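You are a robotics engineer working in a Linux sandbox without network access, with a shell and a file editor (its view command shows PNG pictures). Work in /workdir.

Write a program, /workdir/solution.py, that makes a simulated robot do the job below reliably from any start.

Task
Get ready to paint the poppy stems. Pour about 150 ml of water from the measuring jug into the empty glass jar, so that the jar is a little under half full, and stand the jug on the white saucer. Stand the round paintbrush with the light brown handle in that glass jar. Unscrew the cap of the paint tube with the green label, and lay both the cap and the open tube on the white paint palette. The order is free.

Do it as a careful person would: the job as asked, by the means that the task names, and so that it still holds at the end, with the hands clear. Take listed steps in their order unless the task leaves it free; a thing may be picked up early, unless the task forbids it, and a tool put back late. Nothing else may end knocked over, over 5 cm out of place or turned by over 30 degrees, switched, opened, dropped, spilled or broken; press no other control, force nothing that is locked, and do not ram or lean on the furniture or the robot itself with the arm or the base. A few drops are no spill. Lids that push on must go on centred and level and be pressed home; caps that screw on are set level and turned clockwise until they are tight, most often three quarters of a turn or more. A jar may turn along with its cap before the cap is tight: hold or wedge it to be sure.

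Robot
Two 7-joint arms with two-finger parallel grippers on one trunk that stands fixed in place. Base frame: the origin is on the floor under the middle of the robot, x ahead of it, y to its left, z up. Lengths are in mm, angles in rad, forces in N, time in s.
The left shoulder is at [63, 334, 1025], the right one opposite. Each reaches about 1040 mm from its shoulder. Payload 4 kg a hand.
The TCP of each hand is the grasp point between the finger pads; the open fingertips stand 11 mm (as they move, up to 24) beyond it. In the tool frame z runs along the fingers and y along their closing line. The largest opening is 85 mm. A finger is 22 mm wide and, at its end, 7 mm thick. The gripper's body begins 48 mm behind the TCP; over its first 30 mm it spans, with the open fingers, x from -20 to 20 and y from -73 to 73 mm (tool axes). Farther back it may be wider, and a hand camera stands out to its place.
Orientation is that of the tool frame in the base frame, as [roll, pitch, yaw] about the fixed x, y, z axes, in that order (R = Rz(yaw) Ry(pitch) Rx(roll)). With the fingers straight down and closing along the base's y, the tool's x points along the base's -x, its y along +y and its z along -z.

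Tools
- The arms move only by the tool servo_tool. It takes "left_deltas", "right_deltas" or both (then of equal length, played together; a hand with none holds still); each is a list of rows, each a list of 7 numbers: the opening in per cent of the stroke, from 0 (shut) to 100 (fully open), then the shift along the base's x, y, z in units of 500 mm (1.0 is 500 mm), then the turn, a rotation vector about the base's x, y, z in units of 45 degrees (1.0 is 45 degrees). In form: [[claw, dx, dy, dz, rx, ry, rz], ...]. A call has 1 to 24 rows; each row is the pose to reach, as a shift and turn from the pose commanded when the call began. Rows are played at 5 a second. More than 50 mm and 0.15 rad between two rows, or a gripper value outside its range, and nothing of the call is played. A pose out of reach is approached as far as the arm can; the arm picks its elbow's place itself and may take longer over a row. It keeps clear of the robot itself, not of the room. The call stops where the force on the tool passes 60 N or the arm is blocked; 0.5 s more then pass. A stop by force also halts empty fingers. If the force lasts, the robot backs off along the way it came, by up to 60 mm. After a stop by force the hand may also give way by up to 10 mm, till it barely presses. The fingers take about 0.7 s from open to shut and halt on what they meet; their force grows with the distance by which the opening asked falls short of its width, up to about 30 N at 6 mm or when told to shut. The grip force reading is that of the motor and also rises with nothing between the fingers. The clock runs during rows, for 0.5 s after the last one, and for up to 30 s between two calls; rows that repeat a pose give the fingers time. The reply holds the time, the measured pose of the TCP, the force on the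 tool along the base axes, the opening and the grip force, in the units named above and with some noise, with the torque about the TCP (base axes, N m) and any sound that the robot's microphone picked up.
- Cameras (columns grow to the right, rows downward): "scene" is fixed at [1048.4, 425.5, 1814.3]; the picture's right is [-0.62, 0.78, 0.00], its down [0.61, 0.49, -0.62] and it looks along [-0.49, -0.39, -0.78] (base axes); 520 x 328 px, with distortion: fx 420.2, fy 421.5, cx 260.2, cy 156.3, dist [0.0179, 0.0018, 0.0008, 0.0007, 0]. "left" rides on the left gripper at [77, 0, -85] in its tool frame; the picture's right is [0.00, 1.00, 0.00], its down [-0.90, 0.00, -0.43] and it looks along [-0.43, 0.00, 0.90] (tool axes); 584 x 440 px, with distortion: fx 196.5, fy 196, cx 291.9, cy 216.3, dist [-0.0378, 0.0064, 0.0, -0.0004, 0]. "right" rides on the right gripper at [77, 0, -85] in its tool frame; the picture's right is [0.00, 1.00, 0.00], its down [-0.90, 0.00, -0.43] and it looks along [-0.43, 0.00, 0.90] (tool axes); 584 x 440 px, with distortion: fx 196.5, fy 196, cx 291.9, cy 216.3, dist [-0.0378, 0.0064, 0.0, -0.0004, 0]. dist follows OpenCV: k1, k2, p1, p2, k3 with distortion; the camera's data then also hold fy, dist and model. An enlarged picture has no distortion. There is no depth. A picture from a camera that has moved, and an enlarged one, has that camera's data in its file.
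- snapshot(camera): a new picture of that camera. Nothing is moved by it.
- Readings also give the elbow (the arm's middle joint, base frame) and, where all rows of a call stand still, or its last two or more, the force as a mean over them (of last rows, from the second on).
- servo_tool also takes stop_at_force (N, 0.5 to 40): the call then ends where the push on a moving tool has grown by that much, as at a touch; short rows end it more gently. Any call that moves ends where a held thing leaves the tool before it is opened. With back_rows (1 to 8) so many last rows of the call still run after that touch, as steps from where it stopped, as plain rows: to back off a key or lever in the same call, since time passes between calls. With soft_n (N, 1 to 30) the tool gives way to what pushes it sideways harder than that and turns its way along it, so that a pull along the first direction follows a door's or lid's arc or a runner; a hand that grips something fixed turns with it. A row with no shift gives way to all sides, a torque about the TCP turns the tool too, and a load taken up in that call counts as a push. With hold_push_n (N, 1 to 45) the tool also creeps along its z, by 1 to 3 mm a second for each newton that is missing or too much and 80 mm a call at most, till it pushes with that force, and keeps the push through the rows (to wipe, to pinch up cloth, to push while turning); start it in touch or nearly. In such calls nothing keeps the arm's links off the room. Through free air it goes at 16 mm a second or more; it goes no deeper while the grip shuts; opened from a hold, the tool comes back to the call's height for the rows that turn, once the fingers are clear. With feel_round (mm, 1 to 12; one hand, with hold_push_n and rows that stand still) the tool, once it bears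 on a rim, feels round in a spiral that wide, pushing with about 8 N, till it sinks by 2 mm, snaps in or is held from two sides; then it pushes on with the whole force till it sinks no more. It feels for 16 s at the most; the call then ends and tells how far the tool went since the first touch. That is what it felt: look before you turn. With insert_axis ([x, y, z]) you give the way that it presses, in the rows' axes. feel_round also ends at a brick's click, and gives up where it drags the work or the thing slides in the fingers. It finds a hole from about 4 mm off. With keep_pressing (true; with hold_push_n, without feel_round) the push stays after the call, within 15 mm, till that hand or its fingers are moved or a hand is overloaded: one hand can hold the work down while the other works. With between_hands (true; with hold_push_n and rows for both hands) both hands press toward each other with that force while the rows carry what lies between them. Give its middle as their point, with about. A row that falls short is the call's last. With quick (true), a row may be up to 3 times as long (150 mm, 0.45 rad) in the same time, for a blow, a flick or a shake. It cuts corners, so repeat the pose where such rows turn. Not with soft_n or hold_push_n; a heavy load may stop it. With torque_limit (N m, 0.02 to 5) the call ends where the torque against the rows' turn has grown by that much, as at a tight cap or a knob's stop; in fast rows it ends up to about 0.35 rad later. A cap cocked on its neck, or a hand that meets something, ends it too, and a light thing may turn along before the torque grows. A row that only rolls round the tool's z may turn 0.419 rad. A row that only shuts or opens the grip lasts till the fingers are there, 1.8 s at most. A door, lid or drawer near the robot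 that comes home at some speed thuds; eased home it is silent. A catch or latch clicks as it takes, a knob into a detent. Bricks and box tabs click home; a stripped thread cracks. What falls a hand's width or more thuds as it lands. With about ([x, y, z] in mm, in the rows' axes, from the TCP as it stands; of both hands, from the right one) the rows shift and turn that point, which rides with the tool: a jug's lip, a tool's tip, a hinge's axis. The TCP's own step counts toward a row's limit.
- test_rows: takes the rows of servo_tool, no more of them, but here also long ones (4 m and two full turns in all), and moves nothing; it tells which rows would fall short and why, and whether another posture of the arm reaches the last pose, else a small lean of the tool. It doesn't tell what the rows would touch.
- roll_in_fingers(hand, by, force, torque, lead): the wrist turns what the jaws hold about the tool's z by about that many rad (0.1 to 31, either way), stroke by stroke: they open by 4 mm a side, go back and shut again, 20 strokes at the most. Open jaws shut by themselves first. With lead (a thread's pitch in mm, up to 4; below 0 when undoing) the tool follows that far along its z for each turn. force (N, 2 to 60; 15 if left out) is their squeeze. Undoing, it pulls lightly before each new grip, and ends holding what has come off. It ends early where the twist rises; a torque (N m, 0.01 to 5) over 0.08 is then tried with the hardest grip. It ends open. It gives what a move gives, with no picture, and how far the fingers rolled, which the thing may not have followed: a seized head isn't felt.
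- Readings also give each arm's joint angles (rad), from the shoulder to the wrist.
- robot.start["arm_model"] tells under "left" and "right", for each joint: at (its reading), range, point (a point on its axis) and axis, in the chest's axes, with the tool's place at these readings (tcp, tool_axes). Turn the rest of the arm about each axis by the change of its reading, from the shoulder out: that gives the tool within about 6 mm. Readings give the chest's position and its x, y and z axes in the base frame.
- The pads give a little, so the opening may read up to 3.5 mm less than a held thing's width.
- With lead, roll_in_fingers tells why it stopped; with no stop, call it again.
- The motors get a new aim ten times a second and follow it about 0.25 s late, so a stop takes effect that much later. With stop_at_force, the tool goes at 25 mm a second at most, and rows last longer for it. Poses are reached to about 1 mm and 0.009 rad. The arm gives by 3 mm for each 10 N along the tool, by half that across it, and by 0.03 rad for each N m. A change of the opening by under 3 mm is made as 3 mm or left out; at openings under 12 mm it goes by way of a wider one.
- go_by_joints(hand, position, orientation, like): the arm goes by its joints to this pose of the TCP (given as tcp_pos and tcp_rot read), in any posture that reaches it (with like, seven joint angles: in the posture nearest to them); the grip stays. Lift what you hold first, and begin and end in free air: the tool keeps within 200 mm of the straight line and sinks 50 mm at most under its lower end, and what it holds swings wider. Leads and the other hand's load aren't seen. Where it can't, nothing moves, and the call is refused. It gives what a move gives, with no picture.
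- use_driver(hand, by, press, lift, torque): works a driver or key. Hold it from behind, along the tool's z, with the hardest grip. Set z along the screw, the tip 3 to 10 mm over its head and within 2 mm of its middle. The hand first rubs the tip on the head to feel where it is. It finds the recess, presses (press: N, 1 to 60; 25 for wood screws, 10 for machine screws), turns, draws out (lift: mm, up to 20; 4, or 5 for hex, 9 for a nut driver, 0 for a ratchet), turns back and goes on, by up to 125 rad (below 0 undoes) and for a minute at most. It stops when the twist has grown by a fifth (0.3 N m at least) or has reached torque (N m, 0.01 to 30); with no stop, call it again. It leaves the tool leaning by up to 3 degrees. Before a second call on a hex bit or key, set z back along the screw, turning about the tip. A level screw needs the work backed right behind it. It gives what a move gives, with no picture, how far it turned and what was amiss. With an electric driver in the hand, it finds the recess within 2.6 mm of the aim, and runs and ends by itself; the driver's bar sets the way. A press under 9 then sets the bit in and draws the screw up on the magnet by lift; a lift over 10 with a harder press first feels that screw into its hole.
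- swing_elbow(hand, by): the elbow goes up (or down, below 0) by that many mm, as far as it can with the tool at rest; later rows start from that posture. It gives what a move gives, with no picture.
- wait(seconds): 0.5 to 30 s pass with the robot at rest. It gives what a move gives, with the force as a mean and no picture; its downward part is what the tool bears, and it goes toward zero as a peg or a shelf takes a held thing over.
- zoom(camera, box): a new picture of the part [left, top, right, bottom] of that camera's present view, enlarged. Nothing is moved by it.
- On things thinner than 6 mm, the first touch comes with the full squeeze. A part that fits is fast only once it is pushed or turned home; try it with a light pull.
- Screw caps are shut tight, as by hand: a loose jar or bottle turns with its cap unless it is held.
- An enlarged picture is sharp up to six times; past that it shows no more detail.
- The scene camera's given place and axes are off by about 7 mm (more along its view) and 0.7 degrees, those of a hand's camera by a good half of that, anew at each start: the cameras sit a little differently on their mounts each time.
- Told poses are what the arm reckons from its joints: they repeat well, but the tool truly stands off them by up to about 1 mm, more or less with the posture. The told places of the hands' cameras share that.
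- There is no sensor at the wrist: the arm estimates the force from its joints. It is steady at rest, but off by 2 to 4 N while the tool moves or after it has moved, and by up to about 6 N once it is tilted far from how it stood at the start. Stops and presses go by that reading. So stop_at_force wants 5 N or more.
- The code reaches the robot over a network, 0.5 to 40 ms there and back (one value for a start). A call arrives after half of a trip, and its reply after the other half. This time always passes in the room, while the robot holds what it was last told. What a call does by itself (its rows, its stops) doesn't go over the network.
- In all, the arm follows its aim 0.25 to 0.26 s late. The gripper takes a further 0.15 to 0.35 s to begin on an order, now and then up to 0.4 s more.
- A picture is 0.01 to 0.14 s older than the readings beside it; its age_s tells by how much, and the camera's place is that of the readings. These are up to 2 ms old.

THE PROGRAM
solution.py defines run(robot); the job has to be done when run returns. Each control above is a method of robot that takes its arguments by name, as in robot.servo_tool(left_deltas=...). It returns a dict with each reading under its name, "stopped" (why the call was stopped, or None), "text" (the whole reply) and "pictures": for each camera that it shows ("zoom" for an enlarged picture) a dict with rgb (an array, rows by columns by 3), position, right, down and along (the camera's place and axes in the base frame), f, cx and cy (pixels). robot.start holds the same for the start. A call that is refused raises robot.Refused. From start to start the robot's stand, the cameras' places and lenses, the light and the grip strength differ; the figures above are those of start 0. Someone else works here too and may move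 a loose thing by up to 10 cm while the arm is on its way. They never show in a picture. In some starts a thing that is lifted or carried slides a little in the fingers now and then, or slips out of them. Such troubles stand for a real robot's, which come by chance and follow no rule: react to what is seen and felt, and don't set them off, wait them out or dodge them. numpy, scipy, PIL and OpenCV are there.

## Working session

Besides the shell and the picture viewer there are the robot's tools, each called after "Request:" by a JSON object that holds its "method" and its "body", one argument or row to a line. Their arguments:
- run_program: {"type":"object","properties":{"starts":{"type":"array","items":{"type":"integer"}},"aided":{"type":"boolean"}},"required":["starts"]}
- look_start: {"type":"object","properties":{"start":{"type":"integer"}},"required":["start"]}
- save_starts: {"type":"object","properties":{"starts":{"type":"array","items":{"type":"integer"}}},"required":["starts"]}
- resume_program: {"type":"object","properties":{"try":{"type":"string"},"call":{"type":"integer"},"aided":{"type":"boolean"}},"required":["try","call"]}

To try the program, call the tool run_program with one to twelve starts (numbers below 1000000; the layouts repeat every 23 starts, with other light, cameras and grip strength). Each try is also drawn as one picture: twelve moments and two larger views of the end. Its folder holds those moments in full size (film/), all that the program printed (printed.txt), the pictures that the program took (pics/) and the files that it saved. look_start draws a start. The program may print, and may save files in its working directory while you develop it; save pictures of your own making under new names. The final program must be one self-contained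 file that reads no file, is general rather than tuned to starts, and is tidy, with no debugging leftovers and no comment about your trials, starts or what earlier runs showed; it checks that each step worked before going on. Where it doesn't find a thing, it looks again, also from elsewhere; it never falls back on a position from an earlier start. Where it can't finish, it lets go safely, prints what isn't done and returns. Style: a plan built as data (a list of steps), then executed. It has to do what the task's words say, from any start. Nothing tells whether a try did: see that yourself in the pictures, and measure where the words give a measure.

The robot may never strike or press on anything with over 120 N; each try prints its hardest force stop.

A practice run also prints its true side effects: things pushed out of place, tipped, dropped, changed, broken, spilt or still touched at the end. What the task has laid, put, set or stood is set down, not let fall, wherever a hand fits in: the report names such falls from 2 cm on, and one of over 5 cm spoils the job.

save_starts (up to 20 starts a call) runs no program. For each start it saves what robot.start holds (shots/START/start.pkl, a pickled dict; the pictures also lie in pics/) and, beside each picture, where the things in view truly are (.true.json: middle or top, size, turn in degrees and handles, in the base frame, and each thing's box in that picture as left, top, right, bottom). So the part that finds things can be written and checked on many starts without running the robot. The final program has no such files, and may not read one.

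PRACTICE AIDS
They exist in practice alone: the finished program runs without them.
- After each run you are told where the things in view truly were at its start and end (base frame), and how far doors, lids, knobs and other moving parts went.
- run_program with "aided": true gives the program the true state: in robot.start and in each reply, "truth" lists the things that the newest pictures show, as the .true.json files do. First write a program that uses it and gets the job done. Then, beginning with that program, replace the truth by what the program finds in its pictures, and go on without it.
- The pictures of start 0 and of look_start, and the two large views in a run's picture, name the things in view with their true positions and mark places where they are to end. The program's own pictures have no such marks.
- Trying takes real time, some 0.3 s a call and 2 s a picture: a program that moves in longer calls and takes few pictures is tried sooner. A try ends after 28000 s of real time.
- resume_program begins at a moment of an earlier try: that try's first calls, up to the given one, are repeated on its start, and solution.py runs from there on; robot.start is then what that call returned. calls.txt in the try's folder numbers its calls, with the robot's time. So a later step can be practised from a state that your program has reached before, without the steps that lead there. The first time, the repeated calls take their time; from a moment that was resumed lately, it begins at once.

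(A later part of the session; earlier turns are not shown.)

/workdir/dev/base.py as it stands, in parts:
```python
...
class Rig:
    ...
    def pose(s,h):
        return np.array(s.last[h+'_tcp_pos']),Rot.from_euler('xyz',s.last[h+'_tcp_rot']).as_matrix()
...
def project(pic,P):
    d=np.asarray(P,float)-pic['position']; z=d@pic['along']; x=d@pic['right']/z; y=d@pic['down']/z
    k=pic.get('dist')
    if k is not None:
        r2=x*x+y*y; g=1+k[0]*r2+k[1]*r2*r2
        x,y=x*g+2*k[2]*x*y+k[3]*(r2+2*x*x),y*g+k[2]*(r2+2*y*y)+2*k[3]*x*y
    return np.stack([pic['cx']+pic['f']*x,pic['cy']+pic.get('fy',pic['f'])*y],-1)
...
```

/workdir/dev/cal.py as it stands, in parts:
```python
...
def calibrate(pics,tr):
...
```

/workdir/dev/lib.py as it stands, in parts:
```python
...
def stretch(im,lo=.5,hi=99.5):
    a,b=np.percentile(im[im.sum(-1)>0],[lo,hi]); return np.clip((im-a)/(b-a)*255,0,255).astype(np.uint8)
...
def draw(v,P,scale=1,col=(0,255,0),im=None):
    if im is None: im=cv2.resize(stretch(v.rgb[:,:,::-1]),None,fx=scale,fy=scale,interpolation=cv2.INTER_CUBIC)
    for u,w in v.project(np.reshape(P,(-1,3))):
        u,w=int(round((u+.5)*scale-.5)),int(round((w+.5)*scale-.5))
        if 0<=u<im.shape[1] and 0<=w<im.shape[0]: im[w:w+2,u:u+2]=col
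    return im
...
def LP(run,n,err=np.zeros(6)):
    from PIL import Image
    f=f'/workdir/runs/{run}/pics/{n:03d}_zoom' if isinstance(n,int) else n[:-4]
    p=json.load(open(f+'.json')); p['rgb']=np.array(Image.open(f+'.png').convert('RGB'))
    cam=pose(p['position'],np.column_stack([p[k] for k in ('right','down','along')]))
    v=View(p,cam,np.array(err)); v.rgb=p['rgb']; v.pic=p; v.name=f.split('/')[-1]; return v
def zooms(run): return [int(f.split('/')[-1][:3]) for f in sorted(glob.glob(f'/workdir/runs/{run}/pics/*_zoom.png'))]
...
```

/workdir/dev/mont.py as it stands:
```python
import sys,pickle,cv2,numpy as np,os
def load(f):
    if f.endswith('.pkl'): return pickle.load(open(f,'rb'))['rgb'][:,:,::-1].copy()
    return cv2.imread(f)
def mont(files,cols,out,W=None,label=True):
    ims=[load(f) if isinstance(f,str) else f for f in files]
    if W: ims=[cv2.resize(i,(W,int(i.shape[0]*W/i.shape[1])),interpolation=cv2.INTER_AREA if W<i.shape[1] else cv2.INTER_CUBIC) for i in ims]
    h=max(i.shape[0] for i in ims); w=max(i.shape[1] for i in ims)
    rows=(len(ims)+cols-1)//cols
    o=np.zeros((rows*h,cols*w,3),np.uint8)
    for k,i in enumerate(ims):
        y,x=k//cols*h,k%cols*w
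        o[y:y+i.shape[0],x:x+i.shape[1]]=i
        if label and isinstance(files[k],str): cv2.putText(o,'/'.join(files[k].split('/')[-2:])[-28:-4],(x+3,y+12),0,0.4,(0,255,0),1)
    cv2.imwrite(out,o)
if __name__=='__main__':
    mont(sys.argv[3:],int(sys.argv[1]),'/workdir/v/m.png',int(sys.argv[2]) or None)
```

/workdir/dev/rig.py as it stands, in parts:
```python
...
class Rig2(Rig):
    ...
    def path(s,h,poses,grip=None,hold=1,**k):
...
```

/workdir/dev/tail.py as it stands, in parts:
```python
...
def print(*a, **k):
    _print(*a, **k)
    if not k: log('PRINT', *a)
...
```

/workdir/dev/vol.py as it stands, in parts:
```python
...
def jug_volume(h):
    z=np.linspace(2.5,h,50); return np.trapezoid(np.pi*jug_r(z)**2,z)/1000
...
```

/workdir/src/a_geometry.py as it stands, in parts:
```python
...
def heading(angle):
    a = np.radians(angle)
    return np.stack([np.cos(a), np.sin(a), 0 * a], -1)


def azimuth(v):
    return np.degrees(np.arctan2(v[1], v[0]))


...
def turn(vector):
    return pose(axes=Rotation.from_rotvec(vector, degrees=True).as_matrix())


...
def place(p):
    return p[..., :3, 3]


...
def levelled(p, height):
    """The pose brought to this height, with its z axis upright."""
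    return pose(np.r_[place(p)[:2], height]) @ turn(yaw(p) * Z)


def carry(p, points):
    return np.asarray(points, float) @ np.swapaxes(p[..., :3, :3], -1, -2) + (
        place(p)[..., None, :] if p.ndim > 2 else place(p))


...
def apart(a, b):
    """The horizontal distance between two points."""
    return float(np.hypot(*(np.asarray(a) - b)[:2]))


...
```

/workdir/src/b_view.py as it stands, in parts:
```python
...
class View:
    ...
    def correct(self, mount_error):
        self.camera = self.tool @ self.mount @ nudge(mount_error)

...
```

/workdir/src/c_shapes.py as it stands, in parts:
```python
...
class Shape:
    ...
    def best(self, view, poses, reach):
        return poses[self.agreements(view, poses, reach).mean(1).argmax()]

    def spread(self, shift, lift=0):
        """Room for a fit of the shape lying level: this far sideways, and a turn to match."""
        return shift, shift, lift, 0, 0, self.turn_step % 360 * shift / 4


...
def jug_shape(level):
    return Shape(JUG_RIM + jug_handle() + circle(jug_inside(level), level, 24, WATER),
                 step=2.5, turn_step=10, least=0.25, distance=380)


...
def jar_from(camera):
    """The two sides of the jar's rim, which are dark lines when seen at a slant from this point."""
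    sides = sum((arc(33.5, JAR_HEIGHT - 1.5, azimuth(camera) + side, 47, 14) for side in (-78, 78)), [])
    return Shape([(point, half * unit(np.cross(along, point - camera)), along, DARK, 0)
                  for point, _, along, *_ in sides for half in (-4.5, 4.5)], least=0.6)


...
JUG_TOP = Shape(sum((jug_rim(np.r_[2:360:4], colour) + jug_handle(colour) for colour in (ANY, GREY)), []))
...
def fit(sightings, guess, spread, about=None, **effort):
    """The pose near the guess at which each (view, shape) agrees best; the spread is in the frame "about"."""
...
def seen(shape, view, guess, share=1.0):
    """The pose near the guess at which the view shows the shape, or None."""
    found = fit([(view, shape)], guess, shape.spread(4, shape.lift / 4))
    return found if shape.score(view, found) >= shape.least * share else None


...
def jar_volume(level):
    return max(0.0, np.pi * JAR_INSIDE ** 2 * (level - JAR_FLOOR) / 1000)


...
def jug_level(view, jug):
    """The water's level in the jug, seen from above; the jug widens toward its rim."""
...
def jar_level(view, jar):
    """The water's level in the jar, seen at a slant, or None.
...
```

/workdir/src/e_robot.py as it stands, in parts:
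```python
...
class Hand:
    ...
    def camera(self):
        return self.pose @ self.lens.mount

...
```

Request:
{"method": "run_program", "body": {
  "starts": [830024,840025,850026,860027,870028,880029,890030,900031,910032,920033,930034,940035]
}}

```text
start 830024: the program ran to its end; ended at 509 s after 204 calls; force stops 0; side effects: none; picture: runs/092_start830024/film.png
truly, at the start (base frame, mm): measuring jug middle [580.0, -295.0, 822.0], turned -90.0 degrees; glass jar middle [640.0, -160.0, 802.0], turned -90.0 degrees; saucer middle [780.0, -410.0, 760.0], turned -90.0 degrees; round paintbrush middle [578.0, -26.0, 769.0], turned 168.0 degrees; sap green paint tube middle [511.0, -143.0, 757.0], turned 1.0 degrees; paint palette middle [517.0, 366.0, 765.0], turned -84.0 degrees; tube cap middle [510.0, -104.0, 759.0], turned 1.0 degrees
truly, at the end (base frame, mm): measuring jug middle [769.0, -399.0, 834.0], turned 136.0 degrees; glass jar middle [640.0, -160.0, 802.0], turned -90.0 degrees; saucer middle [779.0, -410.0, 760.0], turned -90.0 degrees; round paintbrush middle [644.0, -151.0, 825.0], turned -34.0 degrees; sap green paint tube middle [576.0, 303.0, 768.0], turned -40.0 degrees; paint palette middle [517.0, 366.0, 765.0], turned -84.0 degrees; tube cap middle [570.0, 401.0, 766.0], turned 90.0 degrees; palette lid middle [516.0, 362.0, 754.0], turned -84.0 degrees; pencil sketch middle [564.0, 641.0, 750.0], its own corners [[447.0, 780.0, 751.0], [472.0, 484.0, 750.0], [681.0, 502.0, 750.0], [656.0, 798.0, 750.0]], 100% lying open
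truly, parts that move: poppy page turns from 0 (shut) to 160 (open) degrees: -0 at the start, -0 to -0 on the way, -0 at the end; bamboo slats turns from 115 (shut) to 0 (open) degrees: 115.5 at the start, 115.5 to 115.5 on the way, 115.5 at the end; bamboo slats turns from 62 (shut) to 0 (open) degrees: 62.3 at the start, 62.3 to 62.3 on the way, 62.3 at the end; bamboo slats turns from 30 (shut) to 0 (open) degrees: -0 at the start, -0 to -0 on the way, -0 at the end; bamboo slats turns from 30 (shut) to 0 (open) degrees: 2.3 at the start, 2.3 to 2.3 on the way, 2.3 at the end; bamboo slats turns from 30 (shut) to 0 (open) degrees: 0 at the start, 0 to 0 on the way, 0 at the end; bamboo slats turns from 34 (shut) to 0 (open) degrees: 33.7 at the start, 33.7 to 33.7 on the way, 33.7 at the end
All done.

start 840025: the program ran to its end; ended at 514 s after 205 calls; force stops 0; side effects: none; picture: runs/092_start840025/film.png
truly, at the start (base frame, mm): measuring jug middle [530.0, -295.0, 822.0], turned -90.0 degrees; glass jar middle [590.0, -160.0, 802.0], turned -90.0 degrees; saucer middle [730.0, -410.0, 760.0], turned -90.0 degrees; round paintbrush middle [528.0, -26.0, 769.0], turned 168.0 degrees; sap green paint tube middle [461.0, -143.0, 757.0], turned 1.0 degrees; paint palette middle [467.0, 366.0, 765.0], turned -84.0 degrees; poppy page middle [539.0, 69.0, 765.0], turned to -0.0 degrees (shut 0.0, open 160.0); sketchbook middle [533.0, 80.0, 761.0], turned -61.0 degrees; palette lid middle [466.0, 362.0, 754.0], turned -84.0 degrees; tube cap middle [460.0, -104.0, 759.0], turned 1.0 degrees; terracotta water pot middle [695.0, 280.0, 795.0], turned -90.0 degrees; violet paint tube middle [712.0, 175.0, 760.0], turned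 6.0 degrees
truly, at the end (base frame, mm): measuring jug middle [720.0, -399.0, 834.0], turned 137.0 degrees; glass jar middle [590.0, -160.0, 802.0], turned -90.0 degrees; saucer middle [730.0, -410.0, 760.0], turned -90.0 degrees; round paintbrush middle [594.0, -151.0, 825.0], turned -31.0 degrees; sap green paint tube middle [525.0, 303.0, 768.0], turned -37.0 degrees; paint palette middle [467.0, 366.0, 765.0], turned -84.0 degrees; tube cap middle [523.0, 403.0, 766.0], turned 90.0 degrees; palette lid middle [466.0, 362.0, 754.0], turned -84.0 degrees; pencil sketch middle [514.0, 641.0, 750.0], its own corners [[397.0, 780.0, 751.0], [422.0, 484.0, 750.0], [631.0, 502.0, 750.0], [606.0, 798.0, 750.0]], 100% lying open; terracotta water pot middle [695.0, 280.0, 795.0], turned -90.0 degrees
truly, parts that move: poppy page turns from 0 (shut) to 160 (open) degrees: -0 at the start, -0 to -0 on the way, -0 at the end; wooden paint box lid turns from 0 (shut) to 112 (open) degrees: 112 at the start, 112 to 112 on the way, 112 at the end; bamboo slats turns from 62 (shut) to 0 (open) degrees: 62.3 at the start, 62.3 to 62.3 on the way, 62.3 at the end; bamboo slats turns from 115 (shut) to 0 (open) degrees: 115.5 at the start, 115.5 to 115.5 on the way, 115.5 at the end; bamboo slats turns from 30 (shut) to 0 (open) degrees: 2.3 at the start, 2.3 to 2.3 on the way, 2.3 at the end; bamboo slats turns from 30 (shut) to 0 (open) degrees: -0 at the start, -0 to -0 on the way, -0 at the end; bamboo slats turns from 30 (shut) to 0 (open) degrees: 0 at the start, 0 to 0 on the way, 0 at the end; bamboo slats turns from 34 (shut) to 0 (open) degrees: 33.7 at the start, 33.7 to 33.7 on the way, 33.7 at the end
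All done.

start 850026: the program ran to its end; ended at 522 s after 207 calls; force stops 0; side effects: none; picture: runs/092_start850026/film.png
truly, at the start (base frame, mm): measuring jug middle [530.0, -295.0, 822.0], turned -90.0 degrees; glass jar middle [590.0, -160.0, 802.0], turned -90.0 degrees; saucer middle [730.0, -410.0, 760.0], turned -90.0 degrees; round paintbrush middle [528.0, -26.0, 769.0], turned 168.0 degrees; sap green paint tube middle [461.0, -143.0, 757.0], turned 1.0 degrees; paint palette middle [467.0, 366.0, 765.0], turned -84.0 degrees; poppy page middle [539.0, 69.0, 765.0], turned to -0.0 degrees (shut 0.0, open 160.0); sketchbook middle [533.0, 80.0, 761.0], turned -61.0 degrees; tube cap middle [460.0, -104.0, 759.0], turned 1.0 degrees; violet paint tube middle [712.0, 175.0, 760.0], turned 6.0 degrees; orange paint tube middle [737.0, 105.0, 754.0], turned -82.0 degrees; mauve paint tube middle [748.0, 155.0, 767.0], turned -51.0 degrees; lemon yellow paint tube middle [752.0, 94.0, 757.0], turned -80.0 degrees; tube cap middle [754.0, 133.0, 760.0], turned 97.0 degrees; deep yellow paint tube middle [757.0, 77.0, 755.0], turned -75.0 degrees; cobalt blue paint tube middle [739.0, 178.0, 765.0], turned -41.0 degrees
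truly, at the end (base frame, mm): measuring jug middle [720.0, -400.0, 834.0], turned 135.0 degrees; glass jar middle [590.0, -160.0, 802.0], turned -90.0 degrees; saucer middle [731.0, -410.0, 760.0], turned -90.0 degrees; round paintbrush middle [594.0, -151.0, 825.0], turned -36.0 degrees; sap green paint tube middle [525.0, 303.0, 768.0], turned -36.0 degrees; paint palette middle [467.0, 365.0, 765.0], turned -84.0 degrees; tube cap middle [521.0, 400.0, 766.0], turned 91.0 degrees; palette lid middle [466.0, 362.0, 754.0], turned -84.0 degrees; pencil sketch middle [514.0, 641.0, 750.0], its own corners [[397.0, 780.0, 751.0], [422.0, 484.0, 750.0], [631.0, 502.0, 750.0], [606.0, 798.0, 750.0]], 100% lying open; terracotta water pot middle [695.0, 280.0, 795.0], turned -90.0 degrees
truly, parts that move: poppy page turns from 0 (shut) to 160 (open) degrees: -0 at the start, -0 to -0 on the way, -0 at the end; brass hook turns from 0 (shut) to 80 (open) degrees: 80 at the start, 80 to 80 on the way, 80 at the end; bamboo slats turns from 62 (shut) to 0 (open) degrees: 62.3 at the start, 62.3 to 62.3 on the way, 62.3 at the end; bamboo slats turns from 115 (shut) to 0 (open) degrees: 115.5 at the start, 115.5 to 115.5 on the way, 115.5 at the end; bamboo slats turns from 30 (shut) to 0 (open) degrees: 2.3 at the start, 2.3 to 2.3 on the way, 2.3 at the end; bamboo slats turns from 30 (shut) to 0 (open) degrees: -0 at the start, -0 to -0 on the way, -0 at the end; bamboo slats turns from 62 (shut) to 0 (open) degrees: 62.3 at the start, 62.3 to 62.3 on the way, 62.3 at the end; bamboo slats turns from 30 (shut) to 0 (open) degrees: 0 at the start, 0 to 0 on the way, 0 at the end
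All done.

start 860027: the program ran to its end; ended at 522 s after 212 calls; force stops 0; side effects: none; picture: runs/092_start860027/film.png
truly, at the start (base frame, mm): measuring jug middle [530.0, -295.0, 822.0], turned -90.0 degrees; glass jar middle [590.0, -160.0, 802.0], turned -90.0 degrees; saucer middle [730.0, -410.0, 760.0], turned -90.0 degrees; round paintbrush middle [528.0, -26.0, 769.0], turned 168.0 degrees; sap green paint tube middle [461.0, -143.0, 757.0], turned 1.0 degrees; paint palette middle [467.0, 366.0, 765.0], turned -84.0 degrees; poppy page middle [539.0, 69.0, 765.0], turned to -0.0 degrees (shut 0.0, open 160.0); sketchbook middle [533.0, 80.0, 761.0], turned -61.0 degrees; tube cap middle [460.0, -104.0, 759.0], turned 1.0 degrees
truly, at the end (base frame, mm): measuring jug middle [718.0, -399.0, 834.0], turned 134.0 degrees; glass jar middle [590.0, -160.0, 802.0], turned -90.0 degrees; saucer middle [729.0, -410.0, 760.0], turned -90.0 degrees; round paintbrush middle [594.0, -151.0, 825.0], turned -32.0 degrees; sap green paint tube middle [523.0, 304.0, 768.0], turned -37.0 degrees; paint palette middle [467.0, 366.0, 765.0], turned -84.0 degrees; tube cap middle [519.0, 403.0, 766.0], turned 91.0 degrees; palette lid middle [466.0, 362.0, 754.0], turned -84.0 degrees; pencil sketch middle [514.0, 641.0, 750.0], its own corners [[397.0, 780.0, 751.0], [422.0, 484.0, 750.0], [631.0, 502.0, 750.0], [606.0, 798.0, 750.0]], 100% lying open; terracotta water pot middle [695.0, 280.0, 795.0], turned -90.0 degrees
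truly, parts that move: poppy page turns from 0 (shut) to 160 (open) degrees: -0 at the start, -0 to -0 on the way, -0 at the end; wooden paint box lid turns from 0 (shut) to 112 (open) degrees: 112 at the start, 112 to 112 on the way, 112 at the end; bamboo slats turns from 62 (shut) to 0 (open) degrees: 62.3 at the start, 62.3 to 62.3 on the way, 62.3 at the end; bamboo slats turns from 115 (shut) to 0 (open) degrees: 115.5 at the start, 115.5 to 115.5 on the way, 115.5 at the end; bamboo slats turns from 30 (shut) to 0 (open) degrees: 2.3 at the start, 2.3 to 2.3 on the way, 2.3 at the end; bamboo slats turns from 30 (shut) to 0 (open) degrees: -0 at the start, -0 to -0 on the way, -0 at the end; bamboo slats turns from 115 (shut) to 0 (open) degrees: 115.5 at the start, 115.5 to 115.5 on the way, 115.5 at the end; bamboo slats turns from 30 (shut) to 0 (open) degrees: 0 at the start, 0 to 0 on the way, 0 at the end
All done.

start 870028: the program ran to its end; ended at 513 s after 202 calls; force stops 0; side effects: none; picture: runs/092_start870028/film.png
truly, at the start (base frame, mm): measuring jug middle [530.0, -345.0, 822.0], turned -90.0 degrees; glass jar middle [590.0, -210.0, 802.0], turned -90.0 degrees; saucer middle [730.0, -460.0, 760.0], turned -90.0 degrees; round paintbrush middle [528.0, -76.0, 769.0], turned 168.0 degrees; sap green paint tube middle [461.0, -193.0, 757.0], turned 1.0 degrees; paint palette middle [467.0, 316.0, 765.0], turned -84.0 degrees; poppy page middle [539.0, 19.0, 765.0], turned to -0.0 degrees (shut 0.0, open 160.0); sketchbook middle [533.0, 30.0, 761.0], turned -61.0 degrees; tube cap middle [460.0, -154.0, 759.0], turned 1.0 degrees
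truly, at the end (base frame, mm): measuring jug middle [719.0, -449.0, 834.0], turned 135.0 degrees; glass jar middle [590.0, -210.0, 802.0], turned -90.0 degrees; saucer middle [729.0, -460.0, 760.0], turned -90.0 degrees; round paintbrush middle [594.0, -201.0, 825.0], turned -40.0 degrees; sap green paint tube middle [526.0, 252.0, 768.0], turned -39.0 degrees; paint palette middle [467.0, 316.0, 765.0], turned -84.0 degrees; tube cap middle [520.0, 352.0, 766.0], turned 89.0 degrees; palette lid middle [466.0, 312.0, 754.0], turned -84.0 degrees; pencil sketch middle [514.0, 591.0, 750.0], its own corners [[397.0, 730.0, 751.0], [422.0, 434.0, 750.0], [631.0, 452.0, 750.0], [606.0, 748.0, 750.0]], 100% lying open; poppy study card middle [700.0, -280.0, 750.0], turned -86.0 degrees
truly, parts that move: poppy page turns from 0 (shut) to 160 (open) degrees: -0 at the start, -0 to -0 on the way, -0 at the end; bamboo slats turns from 62 (shut) to 0 (open) degrees: 62.3 at the start, 62.3 to 62.3 on the way, 62.3 at the end; bamboo slats turns from 30 (shut) to 0 (open) degrees: 2.3 at the start, 2.3 to 2.3 on the way, 2.3 at the end; bamboo slats turns from 115 (shut) to 0 (open) degrees: 115.5 at the start, 115.5 to 115.5 on the way, 115.5 at the end; bamboo slats turns from 30 (shut) to 0 (open) degrees: -0 at the start, -0 to -0 on the way, -0 at the end; bamboo slats turns from 30 (shut) to 0 (open) degrees: 0 at the start, 0 to 0 on the way, 0 at the end; bamboo slats turns from 115 (shut) to 0 (open) degrees: 115.5 at the start, 115.5 to 115.5 on the way, 115.5 at the end; bamboo slats turns from 34 (shut) to 0 (open) degrees: 33.7 at the start, 33.7 to 33.7 on the way, 33.7 at the end
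All done.

start 880029: the program ran to its end; ended at 510 s after 206 calls; force stops 0; side effects: none; picture: runs/092_start880029/film.png
truly, at the start (base frame, mm): measuring jug middle [580.0, -295.0, 822.0], turned -90.0 degrees; glass jar middle [640.0, -160.0, 802.0], turned -90.0 degrees; saucer middle [780.0, -410.0, 760.0], turned -90.0 degrees; round paintbrush middle [578.0, -26.0, 769.0], turned 168.0 degrees; sap green paint tube middle [511.0, -143.0, 757.0], turned 1.0 degrees; paint palette middle [517.0, 366.0, 765.0], turned -84.0 degrees; poppy page middle [589.0, 69.0, 765.0], turned to -0.0 degrees (shut 0.0, open 160.0); sketchbook middle [583.0, 80.0, 761.0], turned -61.0 degrees; tube cap middle [510.0, -104.0, 759.0], turned 1.0 degrees
truly, at the end (base frame, mm): measuring jug middle [770.0, -400.0, 834.0], turned 132.0 degrees; glass jar middle [640.0, -160.0, 802.0], turned -90.0 degrees; saucer middle [782.0, -411.0, 760.0], turned -90.0 degrees; round paintbrush middle [643.0, -151.0, 825.0], turned -33.0 degrees; sap green paint tube middle [577.0, 308.0, 768.0], turned -39.0 degrees; paint palette middle [517.0, 365.0, 765.0], turned -84.0 degrees; tube cap middle [570.0, 404.0, 766.0], turned 90.0 degrees; palette lid middle [516.0, 362.0, 754.0], turned -84.0 degrees; pencil sketch middle [564.0, 641.0, 750.0], its own corners [[447.0, 780.0, 751.0], [472.0, 484.0, 750.0], [681.0, 502.0, 750.0], [656.0, 798.0, 750.0]], 100% lying open
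truly, parts that move: poppy page turns from 0 (shut) to 160 (open) degrees: -0 at the start, -0 to -0 on the way, -0 at the end; bamboo slats turns from 115 (shut) to 0 (open) degrees: 115.5 at the start, 115.5 to 115.5 on the way, 115.5 at the end; bamboo slats turns from 62 (shut) to 0 (open) degrees: 62.3 at the start, 62.3 to 62.3 on the way, 62.3 at the end; bamboo slats turns from 30 (shut) to 0 (open) degrees: -0 at the start, -0 to -0 on the way, -0 at the end; bamboo slats turns from 115 (shut) to 0 (open) degrees: 115.5 at the start, 115.5 to 115.5 on the way, 115.5 at the end; bamboo slats turns from 30 (shut) to 0 (open) degrees: 2.3 at the start, 2.3 to 2.3 on the way, 2.3 at the end; bamboo slats turns from 30 (shut) to 0 (open) degrees: 0 at the start, 0 to 0 on the way, 0 at the end; bamboo slats turns from 34 (shut) to 0 (open) degrees: 33.7 at the start, 33.7 to 33.7 on the way, 33.7 at the end
All done.

start 890030: the program ran to its end; ended at 507 s after 200 calls; force stops 0; side effects: none; picture: runs/092_start890030/film.png
truly, at the start (base frame, mm): measuring jug middle [530.0, -295.0, 822.0], turned -90.0 degrees; glass jar middle [590.0, -160.0, 802.0], turned -90.0 degrees; saucer middle [730.0, -410.0, 760.0], turned -90.0 degrees; round paintbrush middle [528.0, -26.0, 769.0], turned 168.0 degrees; sap green paint tube middle [461.0, -143.0, 757.0], turned 1.0 degrees; paint palette middle [467.0, 366.0, 765.0], turned -84.0 degrees; poppy page middle [539.0, 69.0, 765.0], turned to -0.0 degrees (shut 0.0, open 160.0); sketchbook middle [533.0, 80.0, 761.0], turned -61.0 degrees; tube cap middle [460.0, -104.0, 759.0], turned 1.0 degrees; violet paint tube middle [712.0, 175.0, 760.0], turned 6.0 degrees; orange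 paint tube middle [737.0, 105.0, 754.0], turned -82.0 degrees; lemon yellow paint tube middle [752.0, 94.0, 757.0], turned -80.0 degrees; mauve paint tube middle [748.0, 155.0, 767.0], turned -51.0 degrees; brass hook middle [873.0, 172.0, 899.0], turned to 80.0 degrees (shut 0.0, open 80.0); deep yellow paint tube middle [757.0, 77.0, 755.0], turned -75.0 degrees; tube cap middle [754.0, 133.0, 760.0], turned 97.0 degrees
truly, at the end (base frame, mm): measuring jug middle [720.0, -400.0, 834.0], turned 135.0 degrees; glass jar middle [590.0, -160.0, 802.0], turned -90.0 degrees; saucer middle [730.0, -410.0, 760.0], turned -90.0 degrees; round paintbrush middle [594.0, -151.0, 825.0], turned -39.0 degrees; sap green paint tube middle [526.0, 303.0, 768.0], turned -37.0 degrees; paint palette middle [467.0, 366.0, 765.0], turned -84.0 degrees; tube cap middle [523.0, 400.0, 766.0], turned 91.0 degrees; palette lid middle [466.0, 362.0, 754.0], turned -84.0 degrees; pencil sketch middle [514.0, 641.0, 750.0], its own corners [[397.0, 780.0, 751.0], [422.0, 484.0, 750.0], [631.0, 502.0, 750.0], [606.0, 798.0, 750.0]], 100% lying open; terracotta water pot middle [695.0, 280.0, 795.0], turned -90.0 degrees
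truly, parts that move: poppy page turns from 0 (shut) to 160 (open) degrees: -0 at the start, -0 to -0 on the way, -0 at the end; brass hook turns from 0 (shut) to 80 (open) degrees: 80 at the start, 80 to 80 on the way, 80 at the end; wooden paint box lid turns from 0 (shut) to 112 (open) degrees: 112 at the start, 112 to 112 on the way, 112 at the end; bamboo slats turns from 62 (shut) to 0 (open) degrees: 62.3 at the start, 62.3 to 62.3 on the way, 62.3 at the end; bamboo slats turns from 115 (shut) to 0 (open) degrees: 115.5 at the start, 115.5 to 115.5 on the way, 115.5 at the end; bamboo slats turns from 30 (shut) to 0 (open) degrees: 2.3 at the start, 2.3 to 2.3 on the way, 2.3 at the end; bamboo slats turns from 30 (shut) to 0 (open) degrees: -0 at the start, -0 to -0 on the way, -0 at the end; bamboo slats turns from 30 (shut) to 0 (open) degrees: 0 at the start, 0 to 0 on the way, 0 at the end
All done.

start 900031: the program ran to its end; ended at 514 s after 200 calls; force stops 0; side effects: none; picture: runs/092_start900031/film.png
truly, at the start (base frame, mm): measuring jug middle [530.0, -295.0, 822.0], turned -90.0 degrees; glass jar middle [590.0, -160.0, 802.0], turned -90.0 degrees; saucer middle [730.0, -410.0, 760.0], turned -90.0 degrees; round paintbrush middle [528.0, -26.0, 769.0], turned 168.0 degrees; sap green paint tube middle [461.0, -143.0, 757.0], turned 1.0 degrees; paint palette middle [467.0, 366.0, 765.0], turned -84.0 degrees; poppy page middle [539.0, 69.0, 765.0], turned to -0.0 degrees (shut 0.0, open 160.0); sketchbook middle [533.0, 80.0, 761.0], turned -61.0 degrees; tube cap middle [460.0, -104.0, 759.0], turned 1.0 degrees; palette lid middle [466.0, 362.0, 754.0], turned -84.0 degrees
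truly, at the end (base frame, mm): measuring jug middle [718.0, -399.0, 834.0], turned 136.0 degrees; glass jar middle [590.0, -160.0, 802.0], turned -90.0 degrees; saucer middle [729.0, -410.0, 760.0], turned -89.0 degrees; round paintbrush middle [594.0, -151.0, 825.0], turned -37.0 degrees; sap green paint tube middle [530.0, 309.0, 768.0], turned -36.0 degrees; paint palette middle [467.0, 366.0, 765.0], turned -84.0 degrees; tube cap middle [522.0, 403.0, 766.0], turned 92.0 degrees; palette lid middle [466.0, 362.0, 754.0], turned -84.0 degrees; pencil sketch middle [514.0, 641.0, 750.0], its own corners [[397.0, 780.0, 751.0], [422.0, 484.0, 750.0], [631.0, 502.0, 750.0], [606.0, 798.0, 750.0]], 100% lying open; terracotta water pot middle [695.0, 280.0, 795.0], turned -90.0 degrees
truly, parts that move: poppy page turns from 0 (shut) to 160 (open) degrees: -0 at the start, -0 to -0 on the way, -0 at the end; brass hook turns from 0 (shut) to 80 (open) degrees: 80 at the start, 80 to 80 on the way, 80 at the end; bamboo slats turns from 62 (shut) to 0 (open) degrees: 62.3 at the start, 62.3 to 62.3 on the way, 62.3 at the end; bamboo slats turns from 115 (shut) to 0 (open) degrees: 115.5 at the start, 115.5 to 115.5 on the way, 115.5 at the end; bamboo slats turns from 30 (shut) to 0 (open) degrees: 2.3 at the start, 2.3 to 2.3 on the way, 2.3 at the end; bamboo slats turns from 30 (shut) to 0 (open) degrees: -0 at the start, -0 to -0 on the way, -0 at the end; bamboo slats turns from 30 (shut) to 0 (open) degrees: 0 at the start, 0 to 0 on the way, 0 at the end
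All done.

start 910032: the program ran to its end; ended at 505 s after 202 calls; force stops 0; side effects: none; picture: runs/092_start910032/film.png
truly, at the start (base frame, mm): measuring jug middle [530.0, -345.0, 822.0], turned -90.0 degrees; glass jar middle [590.0, -210.0, 802.0], turned -90.0 degrees; saucer middle [730.0, -460.0, 760.0], turned -90.0 degrees; round paintbrush middle [528.0, -76.0, 769.0], turned 168.0 degrees; sap green paint tube middle [461.0, -193.0, 757.0], turned 1.0 degrees; paint palette middle [467.0, 316.0, 765.0], turned -84.0 degrees; poppy page middle [539.0, 19.0, 765.0], turned to -0.0 degrees (shut 0.0, open 160.0); sketchbook middle [533.0, 30.0, 761.0], turned -61.0 degrees; tube cap middle [460.0, -154.0, 759.0], turned 1.0 degrees
truly, at the end (base frame, mm): measuring jug middle [720.0, -448.0, 834.0], turned 134.0 degrees; glass jar middle [590.0, -210.0, 802.0], turned -90.0 degrees; saucer middle [730.0, -460.0, 760.0], turned -91.0 degrees; round paintbrush middle [594.0, -201.0, 825.0], turned -34.0 degrees; sap green paint tube middle [525.0, 255.0, 768.0], turned -38.0 degrees; paint palette middle [467.0, 316.0, 765.0], turned -84.0 degrees; tube cap middle [522.0, 354.0, 766.0], turned 90.0 degrees; palette lid middle [466.0, 312.0, 754.0], turned -84.0 degrees; pencil sketch middle [514.0, 591.0, 750.0], its own corners [[397.0, 730.0, 751.0], [422.0, 434.0, 750.0], [631.0, 452.0, 750.0], [606.0, 748.0, 750.0]], 100% lying open; poppy study card middle [700.0, -280.0, 750.0], turned -86.0 degrees
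truly, parts that move: poppy page turns from 0 (shut) to 160 (open) degrees: -0 at the start, -0 to -0 on the way, -0 at the end; wooden paint box lid turns from 0 (shut) to 112 (open) degrees: 112 at the start, 112 to 112 on the way, 112 at the end; bamboo slats turns from 115 (shut) to 0 (open) degrees: 115.5 at the start, 115.5 to 115.5 on the way, 115.5 at the end; bamboo slats turns from 62 (shut) to 0 (open) degrees: 62.3 at the start, 62.3 to 62.3 on the way, 62.3 at the end; bamboo slats turns from 30 (shut) to 0 (open) degrees: 2.3 at the start, 2.3 to 2.3 on the way, 2.3 at the end; bamboo slats turns from 62 (shut) to 0 (open) degrees: 62.3 at the start, 62.3 to 62.3 on the way, 62.3 at the end; bamboo slats turns from 30 (shut) to 0 (open) degrees: -0 at the start, -0 to -0 on the way, -0 at the end; bamboo slats turns from 30 (shut) to 0 (open) degrees: 0 at the start, 0 to 0 on the way, 0 at the end
All done.

start 920033: the program ran to its end; ended at 513 s after 202 calls; force stops 0; side effects: none; picture: runs/092_start920033/film.png
truly, at the start (base frame, mm): measuring jug middle [530.0, -345.0, 822.0], turned -90.0 degrees; glass jar middle [590.0, -210.0, 802.0], turned -90.0 degrees; saucer middle [730.0, -460.0, 760.0], turned -90.0 degrees; round paintbrush middle [528.0, -76.0, 769.0], turned 168.0 degrees; sap green paint tube middle [461.0, -193.0, 757.0], turned 1.0 degrees; paint palette middle [467.0, 316.0, 765.0], turned -84.0 degrees; poppy page middle [539.0, 19.0, 765.0], turned to -0.0 degrees (shut 0.0, open 160.0); sketchbook middle [533.0, 30.0, 761.0], turned -61.0 degrees; poppy study card middle [700.0, -280.0, 750.0], turned -86.0 degrees; tube cap middle [460.0, -154.0, 759.0], turned 1.0 degrees
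truly, at the end (base frame, mm): measuring jug middle [721.0, -450.0, 834.0], turned 134.0 degrees; glass jar middle [590.0, -210.0, 802.0], turned -90.0 degrees; saucer middle [731.0, -461.0, 760.0], turned -90.0 degrees; round paintbrush middle [595.0, -202.0, 825.0], turned -31.0 degrees; sap green paint tube middle [525.0, 255.0, 768.0], turned -38.0 degrees; paint palette middle [467.0, 316.0, 765.0], turned -84.0 degrees; tube cap middle [521.0, 352.0, 766.0], turned 90.0 degrees; palette lid middle [466.0, 312.0, 754.0], turned -84.0 degrees; pencil sketch middle [514.0, 591.0, 750.0], its own corners [[397.0, 730.0, 751.0], [422.0, 434.0, 750.0], [631.0, 452.0, 750.0], [606.0, 748.0, 750.0]], 100% lying open; poppy study card middle [700.0, -280.0, 750.0], turned -86.0 degrees
truly, parts that move: poppy page turns from 0 (shut) to 160 (open) degrees: -0 at the start, -0 to -0 on the way, -0 at the end; brass hook turns from 0 (shut) to 80 (open) degrees: 80 at the start, 80 to 80 on the way, 80 at the end; bamboo slats turns from 62 (shut) to 0 (open) degrees: 62.3 at the start, 62.3 to 62.3 on the way, 62.3 at the end; bamboo slats turns from 30 (shut) to 0 (open) degrees: 2.3 at the start, 2.3 to 2.3 on the way, 2.3 at the end; bamboo slats turns from 115 (shut) to 0 (open) degrees: 115.5 at the start, 115.5 to 115.5 on the way, 115.5 at the end; bamboo slats turns from 30 (shut) to 0 (open) degrees: -0 at the start, -0 to -0 on the way, -0 at the end; bamboo slats turns from 30 (shut) to 0 (open) degrees: 0 at the start, 0 to 0 on the way, 0 at the end; bamboo slats turns from 62 (shut) to 0 (open) degrees: 62.3 at the start, 62.3 to 62.3 on the way, 62.3 at the end
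All done.

start 930034: the program ran to its end; ended at 508 s after 202 calls; force stops 0; side effects: none; picture: runs/092_start930034/film.png
truly, at the start (base frame, mm): measuring jug middle [580.0, -295.0, 822.0], turned -90.0 degrees; glass jar middle [640.0, -160.0, 802.0], turned -90.0 degrees; saucer middle [780.0, -410.0, 760.0], turned -90.0 degrees; round paintbrush middle [578.0, -26.0, 769.0], turned 168.0 degrees; sap green paint tube middle [511.0, -143.0, 757.0], turned 1.0 degrees; paint palette middle [517.0, 366.0, 765.0], turned -84.0 degrees; tube cap middle [510.0, -104.0, 759.0], turned 1.0 degrees; poppy page middle [589.0, 69.0, 765.0], turned to -0.0 degrees (shut 0.0, open 160.0); sketchbook middle [583.0, 80.0, 761.0], turned -61.0 degrees
truly, at the end (base frame, mm): measuring jug middle [771.0, -400.0, 834.0], turned 134.0 degrees; glass jar middle [640.0, -160.0, 802.0], turned -90.0 degrees; saucer middle [781.0, -411.0, 760.0], turned -90.0 degrees; round paintbrush middle [643.0, -151.0, 825.0], turned -31.0 degrees; sap green paint tube middle [577.0, 305.0, 768.0], turned -39.0 degrees; paint palette middle [517.0, 366.0, 765.0], turned -84.0 degrees; tube cap middle [570.0, 400.0, 766.0], turned 88.0 degrees; palette lid middle [516.0, 362.0, 754.0], turned -84.0 degrees; pencil sketch middle [564.0, 641.0, 750.0], its own corners [[447.0, 780.0, 751.0], [472.0, 484.0, 750.0], [681.0, 502.0, 750.0], [656.0, 798.0, 750.0]], 100% lying open
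truly, parts that move: poppy page turns from 0 (shut) to 160 (open) degrees: -0 at the start, -0 to -0 on the way, -0 at the end; bamboo slats turns from 115 (shut) to 0 (open) degrees: 115.5 at the start, 115.5 to 115.5 on the way, 115.5 at the end; bamboo slats turns from 62 (shut) to 0 (open) degrees: 62.3 at the start, 62.3 to 62.3 on the way, 62.3 at the end; bamboo slats turns from 30 (shut) to 0 (open) degrees: -0 at the start, -0 to -0 on the way, -0 at the end; bamboo slats turns from 62 (shut) to 0 (open) degrees: 62.3 at the start, 62.3 to 62.3 on the way, 62.3 at the end; bamboo slats turns from 115 (shut) to 0 (open) degrees: 115.5 at the start, 115.5 to 115.5 on the way, 115.5 at the end; bamboo slats turns from 30 (shut) to 0 (open) degrees: 2.3 at the start, 2.3 to 2.3 on the way, 2.3 at the end; bamboo slats turns from 30 (shut) to 0 (open) degrees: 0 at the start, 0 to 0 on the way, 0 at the end
All done.

start 940035: the program ran to its end; ended at 529 s after 215 calls; force stops 0; side effects: none; picture: runs/092_start940035/film.png
truly, at the start (base frame, mm): measuring jug middle [530.0, -295.0, 822.0], turned -90.0 degrees; glass jar middle [590.0, -160.0, 802.0], turned -90.0 degrees; saucer middle [730.0, -410.0, 760.0], turned -90.0 degrees; round paintbrush middle [528.0, -26.0, 769.0], turned 168.0 degrees; sap green paint tube middle [461.0, -143.0, 757.0], turned 1.0 degrees; paint palette middle [467.0, 366.0, 765.0], turned -84.0 degrees; poppy page middle [539.0, 69.0, 765.0], turned to -0.0 degrees (shut 0.0, open 160.0); sketchbook middle [533.0, 80.0, 761.0], turned -61.0 degrees; tube cap middle [460.0, -104.0, 759.0], turned 1.0 degrees
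truly, at the end (base frame, mm): measuring jug middle [720.0, -399.0, 834.0], turned 134.0 degrees; glass jar middle [590.0, -160.0, 802.0], turned -90.0 degrees; saucer middle [730.0, -410.0, 760.0], turned -90.0 degrees; round paintbrush middle [594.0, -151.0, 825.0], turned -33.0 degrees; sap green paint tube middle [529.0, 305.0, 768.0], turned -37.0 degrees; paint palette middle [466.0, 365.0, 765.0], turned -85.0 degrees; tube cap middle [521.0, 402.0, 766.0], turned 89.0 degrees; palette lid middle [466.0, 362.0, 754.0], turned -84.0 degrees; pencil sketch middle [514.0, 641.0, 750.0], its own corners [[397.0, 780.0, 751.0], [422.0, 484.0, 750.0], [631.0, 502.0, 750.0], [606.0, 798.0, 750.0]], 100% lying open; terracotta water pot middle [695.0, 280.0, 795.0], turned -90.0 degrees
truly, parts that move: poppy page turns from 0 (shut) to 160 (open) degrees: -0 at the start, -0 to -0 on the way, -0 at the end; brass hook turns from 0 (shut) to 80 (open) degrees: 80 at the start, 80 to 80 on the way, 80 at the end; bamboo slats turns from 62 (shut) to 0 (open) degrees: 62.3 at the start, 62.3 to 62.3 on the way, 62.3 at the end; bamboo slats turns from 115 (shut) to 0 (open) degrees: 115.5 at the start, 115.5 to 115.5 on the way, 115.5 at the end; bamboo slats turns from 30 (shut) to 0 (open) degrees: 2.3 at the start, 2.3 to 2.3 on the way, 2.3 at the end; bamboo slats turns from 30 (shut) to 0 (open) degrees: -0 at the start, -0 to -0 on the way, -0 at the end; bamboo slats turns from 62 (shut) to 0 (open) degrees: 62.3 at the start, 62.3 to 62.3 on the way, 62.3 at the end; bamboo slats turns from 30 (shut) to 0 (open) degrees: 0 at the start, 0 to 0 on the way, 0 at the end
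All done.
```

```bash
cd /workdir && cat runs/092_start830024/pics/020_zoom.json; echo; python3 - <<'E'
import sys; sys.path.insert(0,'dev')
from lib import *
r='092_start830024'
for n in zooms(r):
    v=LP(r,n); print(n,round(v.focal),place(v.camera).round(),v.camera[:3,2].round(2))
E
```

```text
5 310 [ 624.  334. 1175.] [-0.43 -0.   -0.9 ]
7 310 [ 563.   73. 1136.] [-0.    0.77 -0.64]
10 310 [ 473.  275. 1175.] [ 0.42 -0.11 -0.9 ]
12 310 [ 384.  203. 1136.] [ 0.39 -0.43 -0.82]
16 310 [ 696. -333. 1175.] [-0.43 -0.   -0.9 ]
19 310 [ 617.  -74. 1137.] [-0.   -0.77 -0.64]
21 310 [ 516. -273. 1176.] [ 0.41 -0.12 -0.9 ]
24 310 [ 481. -153. 1150.] [ 0.29  0.32 -0.9 ]
27 310 [ 636.  -62. 1176.] [-0.43 -0.   -0.9 ]
30 555 [ 779. -409. 1063.] [-0.43  0.04 -0.9 ]
32 654 [ 639. -160. 1112.] [-0.41 -0.12 -0.9 ]
34 398 [ 580. -281. 1132.] [-0.43 -0.04 -0.9 ]
38 351 [ 656. -356. 1059.] [-0.43 -0.   -0.9 ]
44 186 [ 656. -357.  986.] [-0.43 -0.01 -0.9 ]
48 549 [472. -43. 963.] [ 0.37 -0.25 -0.9 ]
51 549 [472. -43. 963.] [ 0.37 -0.25 -0.9 ]
52 186 [ 752. -348.  987.] [-0.43 -0.03 -0.9 ]
56 549 [472. -43. 963.] [ 0.37 -0.25 -0.9 ]
57 549 [472. -43. 963.] [ 0.37 -0.25 -0.9 ]
58 186 [ 726. -206. 1034.] [-0.32 -0.74 -0.59]
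64 549 [472. -43. 963.] [ 0.37 -0.25 -0.9 ]
65 549 [472. -43. 963.] [ 0.37 -0.25 -0.9 ]
66 186 [ 727. -196. 1033.] [-0.31 -0.78 -0.54]
72 549 [472. -43. 963.] [ 0.37 -0.25 -0.9 ]
73 549 [472. -43. 963.] [ 0.37 -0.25 -0.9 ]
74 186 [ 725. -190. 1034.] [-0.3  -0.8  -0.51]
80 549 [472. -43. 963.] [ 0.37 -0.25 -0.9 ]
81 549 [472. -43. 963.] [ 0.37 -0.25 -0.9 ]
82 186 [ 724. -184. 1033.] [-0.3  -0.83 -0.48]
88 549 [472. -43. 963.] [ 0.37 -0.25 -0.9 ]
89 549 [472. -43. 963.] [ 0.37 -0.25 -0.9 ]
95 186 [ 752. -346.  988.] [-0.44 -0.04 -0.9 ]
100 491 [ 666. -408.  986.] [ 0.34  0.29 -0.9 ]
108 388 [ 682. -398. 1128.] [-0.18  0.02 -0.98]
112 317 [ 517.  357. 1162.] [-0.43 -0.02 -0.9 ]
116 866 [ 511. -139. 1063.] [-0.4  -0.17 -0.9 ]
120 642 [510. -89. 957.] [-0.  -0.1 -1. ]
141 563 [ 519.  -20. 1056.] [ 0.    0.45 -0.89]
142 1177 [ 520.   97. 1081.] [-0.01 -0.5  -0.87]
150 317 [ 517.  358. 1162.] [-0.43 -0.03 -0.9 ]
154 222 [647. 398. 981.] [-0.43  0.   -0.9 ]
163 1149 [ 571.  399. 1012.] [-0.43 -0.06 -0.9 ]
166 318 [ 516.  359. 1163.] [-0.43 -0.03 -0.9 ]
167 318 [ 516.  359. 1162.] [-0.43 -0.03 -0.9 ]
173 214 [ 595.  329. 1010.] [ 0.05  0.06 -1.  ]
183 934 [ 578.  304. 1072.] [-0.43  0.03 -0.9 ]
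185 318 [ 516.  359. 1163.] [-0.43 -0.03 -0.9 ]
188 538 [ 578.  -23. 1078.] [-0.37 -0.22 -0.9 ]
193 422 [ 549. -157.  945.] [ 0.09  0.42 -0.9 ]
203 654 [ 638. -159. 1112.] [-0.41 -0.12 -0.9 ]
207 921 [ 427.  -13. 1105.] [ 0.37 -0.25 -0.9 ]
208 531 [ 427.  -13. 1105.] [ 0.37 -0.25 -0.9 ]
210 929 [ 427.  -13. 1105.] [ 0.37 -0.25 -0.9 ]
220 659 [ 639. -159. 1112.] [-0.41 -0.13 -0.9 ]
221 649 [ 639. -159. 1112.] [-0.41 -0.13 -0.9 ]
223 388 [ 681. -397. 1129.] [-0.18  0.01 -0.98]
227 1138 [ 571.  397. 1009.] [-0.42 -0.05 -0.9 ]
230 318 [ 516.  358. 1163.] [-0.43 -0.03 -0.9 ]
233 935 [ 577.  300. 1073.] [-0.43  0.03 -0.9 ]
235 318 [ 516.  358. 1162.] [-0.43 -0.02 -0.9 ]cat: runs/092_start830024/pics/020_zoom.json: No such file or directory
```

```bash
cd /workdir && cat > dev/g3.py <<'E'
import sys; sys.path.insert(0,'dev')
from lib import *
from multiprocessing import Pool
JARS={830024:(640,-160),840025:(590,-160),850026:(590,-160),860027:(590,-160),870028:(590,-210),880029:(640,-160),890030:(590,-160),900031:(590,-160),910032:(590,-210),920033:(590,-210),930034:(640,-160),940035:(590,-160)}
def job(s):
    r=f'092_start{s}'; J=np.r_[JARS[s],750.]; V=[LP(r,n) for n in zooms(r)]
    el,_=calibrate(V[:4],np.array([555,266,750.])); er,_=calibrate(V[4:9],np.array([623,-226,750.]))
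    side=[v for v in V if abs(v.camera[2,3]-963)<14 and apart(place(v.camera),J+[-168,117,0])<15]
    a=side[-1]; a.correct(el); lv=jar_level(a,pose(J))
    late=[v for v in V if abs(v.camera[2,3]-1105)<14 and apart(place(v.camera),J+[-213,147,0])<20][0]; late.correct(el); l2=jar_level(late,pose(J))
    # jug before and after
    b=V[11]; b.correct(er); j0=seen(jug_shape(46),b,pose(J+[-60,-119.5,0])@turn(90*Z),-9); j0=JUG_TOP.best(b,j0@turn(np.arange(0,360,1.5)[:,None]*Z),2)
    v0=jug_volume(jug_level(b,levelled(j0,750)))
    c=[v for v in V if abs(v.focal-388)<25 and v.camera[2,3]>1100 and v.camera[1,3]<J[1]-200][-1]; c.correct(er)
    j1=fit([(c,JUG_TOP)],pose(J+[140,-250,12])@turn(-45*Z),(3,3,0,0,0,3))
    try: v1=jug_volume(jug_level(c,j1))
    except Failed: v1=np.nan
    # side view with level marks
    cam=place(a.camera)-J; az=azimuth(cam); rim=jar_from(cam); jar=pose(J)
    for sp in (rim.spread(4),rim.spread(3,3)): jar=fit([(a,rim)],jar,sp,rounds=20)
    im=cv2.resize(stretch(a.rgb[:,:,::-1]),None,fx=2,fy=2,interpolation=cv2.INTER_CUBIC)
    for ml,col in ((100,(255,0,0)),(150,(0,160,0)),(200,(0,0,255))):
        z=3+ml*1000/np.pi/35**2
        im=draw(a,carry(jar,35*heading(az+np.r_[-60:-35:3,36:61:3])+z*Z),2,col,im)
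    u,w=(a.project(J+50*Z)*2).astype(int); im=cv2.copyMakeBorder(im,300,300,300,300,0)[w+300-220:w+300+160,u+300-180:u+300+180].copy()
    cv2.putText(im,f'{s} {jar_volume(lv):.0f} ml',(4,16),0,.55,(0,0,255),2)
    cap=[v for v in V if v.focal>1050 and v.camera[1,3]>250][-1]; tube=[v for v in V if 850<v.focal<1000 and v.camera[1,3]>150][-1]
    br=[v for v in V if 600<v.focal<700 and apart(place(v.camera),J)<15][-1]
    row=np.hstack([cv2.resize(stretch(x.rgb[:,:,::-1]),(250,188),interpolation=cv2.INTER_AREA) for x in (c,br,tube)]); cv2.putText(row,str(s),(4,16),0,.55,(0,0,255),2)
    return s,jar_volume(lv),jar_volume(l2 or 0),v0,v1,im,row
with Pool(2) as P: R=P.map(job,list(JARS))
for r in R: print(r[0],'jar %.0f, later %.0f; jug %.0f -> %.0f = %.0f'%(r[1],r[2],r[3],r[4],r[3]-r[4]))
cv2.imwrite('v/m.png',np.vstack([np.hstack([r[5] for r in R[i:i+4]]) for i in (0,4,8)]))
cv2.imwrite('v/m2.png',np.vstack([np.hstack([r[6] for r in R[i:i+2]]) for i in range(0,12,2)]))
E
python3 dev/g3.py
```

```text
830024 jar 150, later 146; jug 363 -> 198 = 166
840025 jar 144, later 139; jug 366 -> 197 = 169
850026 jar 152, later 148; jug 367 -> 198 = 169
860027 jar 144, later 142; jug 345 -> 187 = 159
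870028 jar 148, later 142; jug 361 -> 196 = 165
880029 jar 148, later 144; jug 368 -> nan = nan
890030 jar 148, later 142; jug 362 -> 203 = 159
900031 jar 148, later 146; jug 356 -> 182 = 174
910032 jar 148, later 144; jug 356 -> 197 = 159
920033 jar 144, later 142; jug 365 -> 204 = 161
930034 jar 152, later 148; jug 362 -> 263 = 99
940035 jar 158, later 154; jug 360 -> 197 = 162
```

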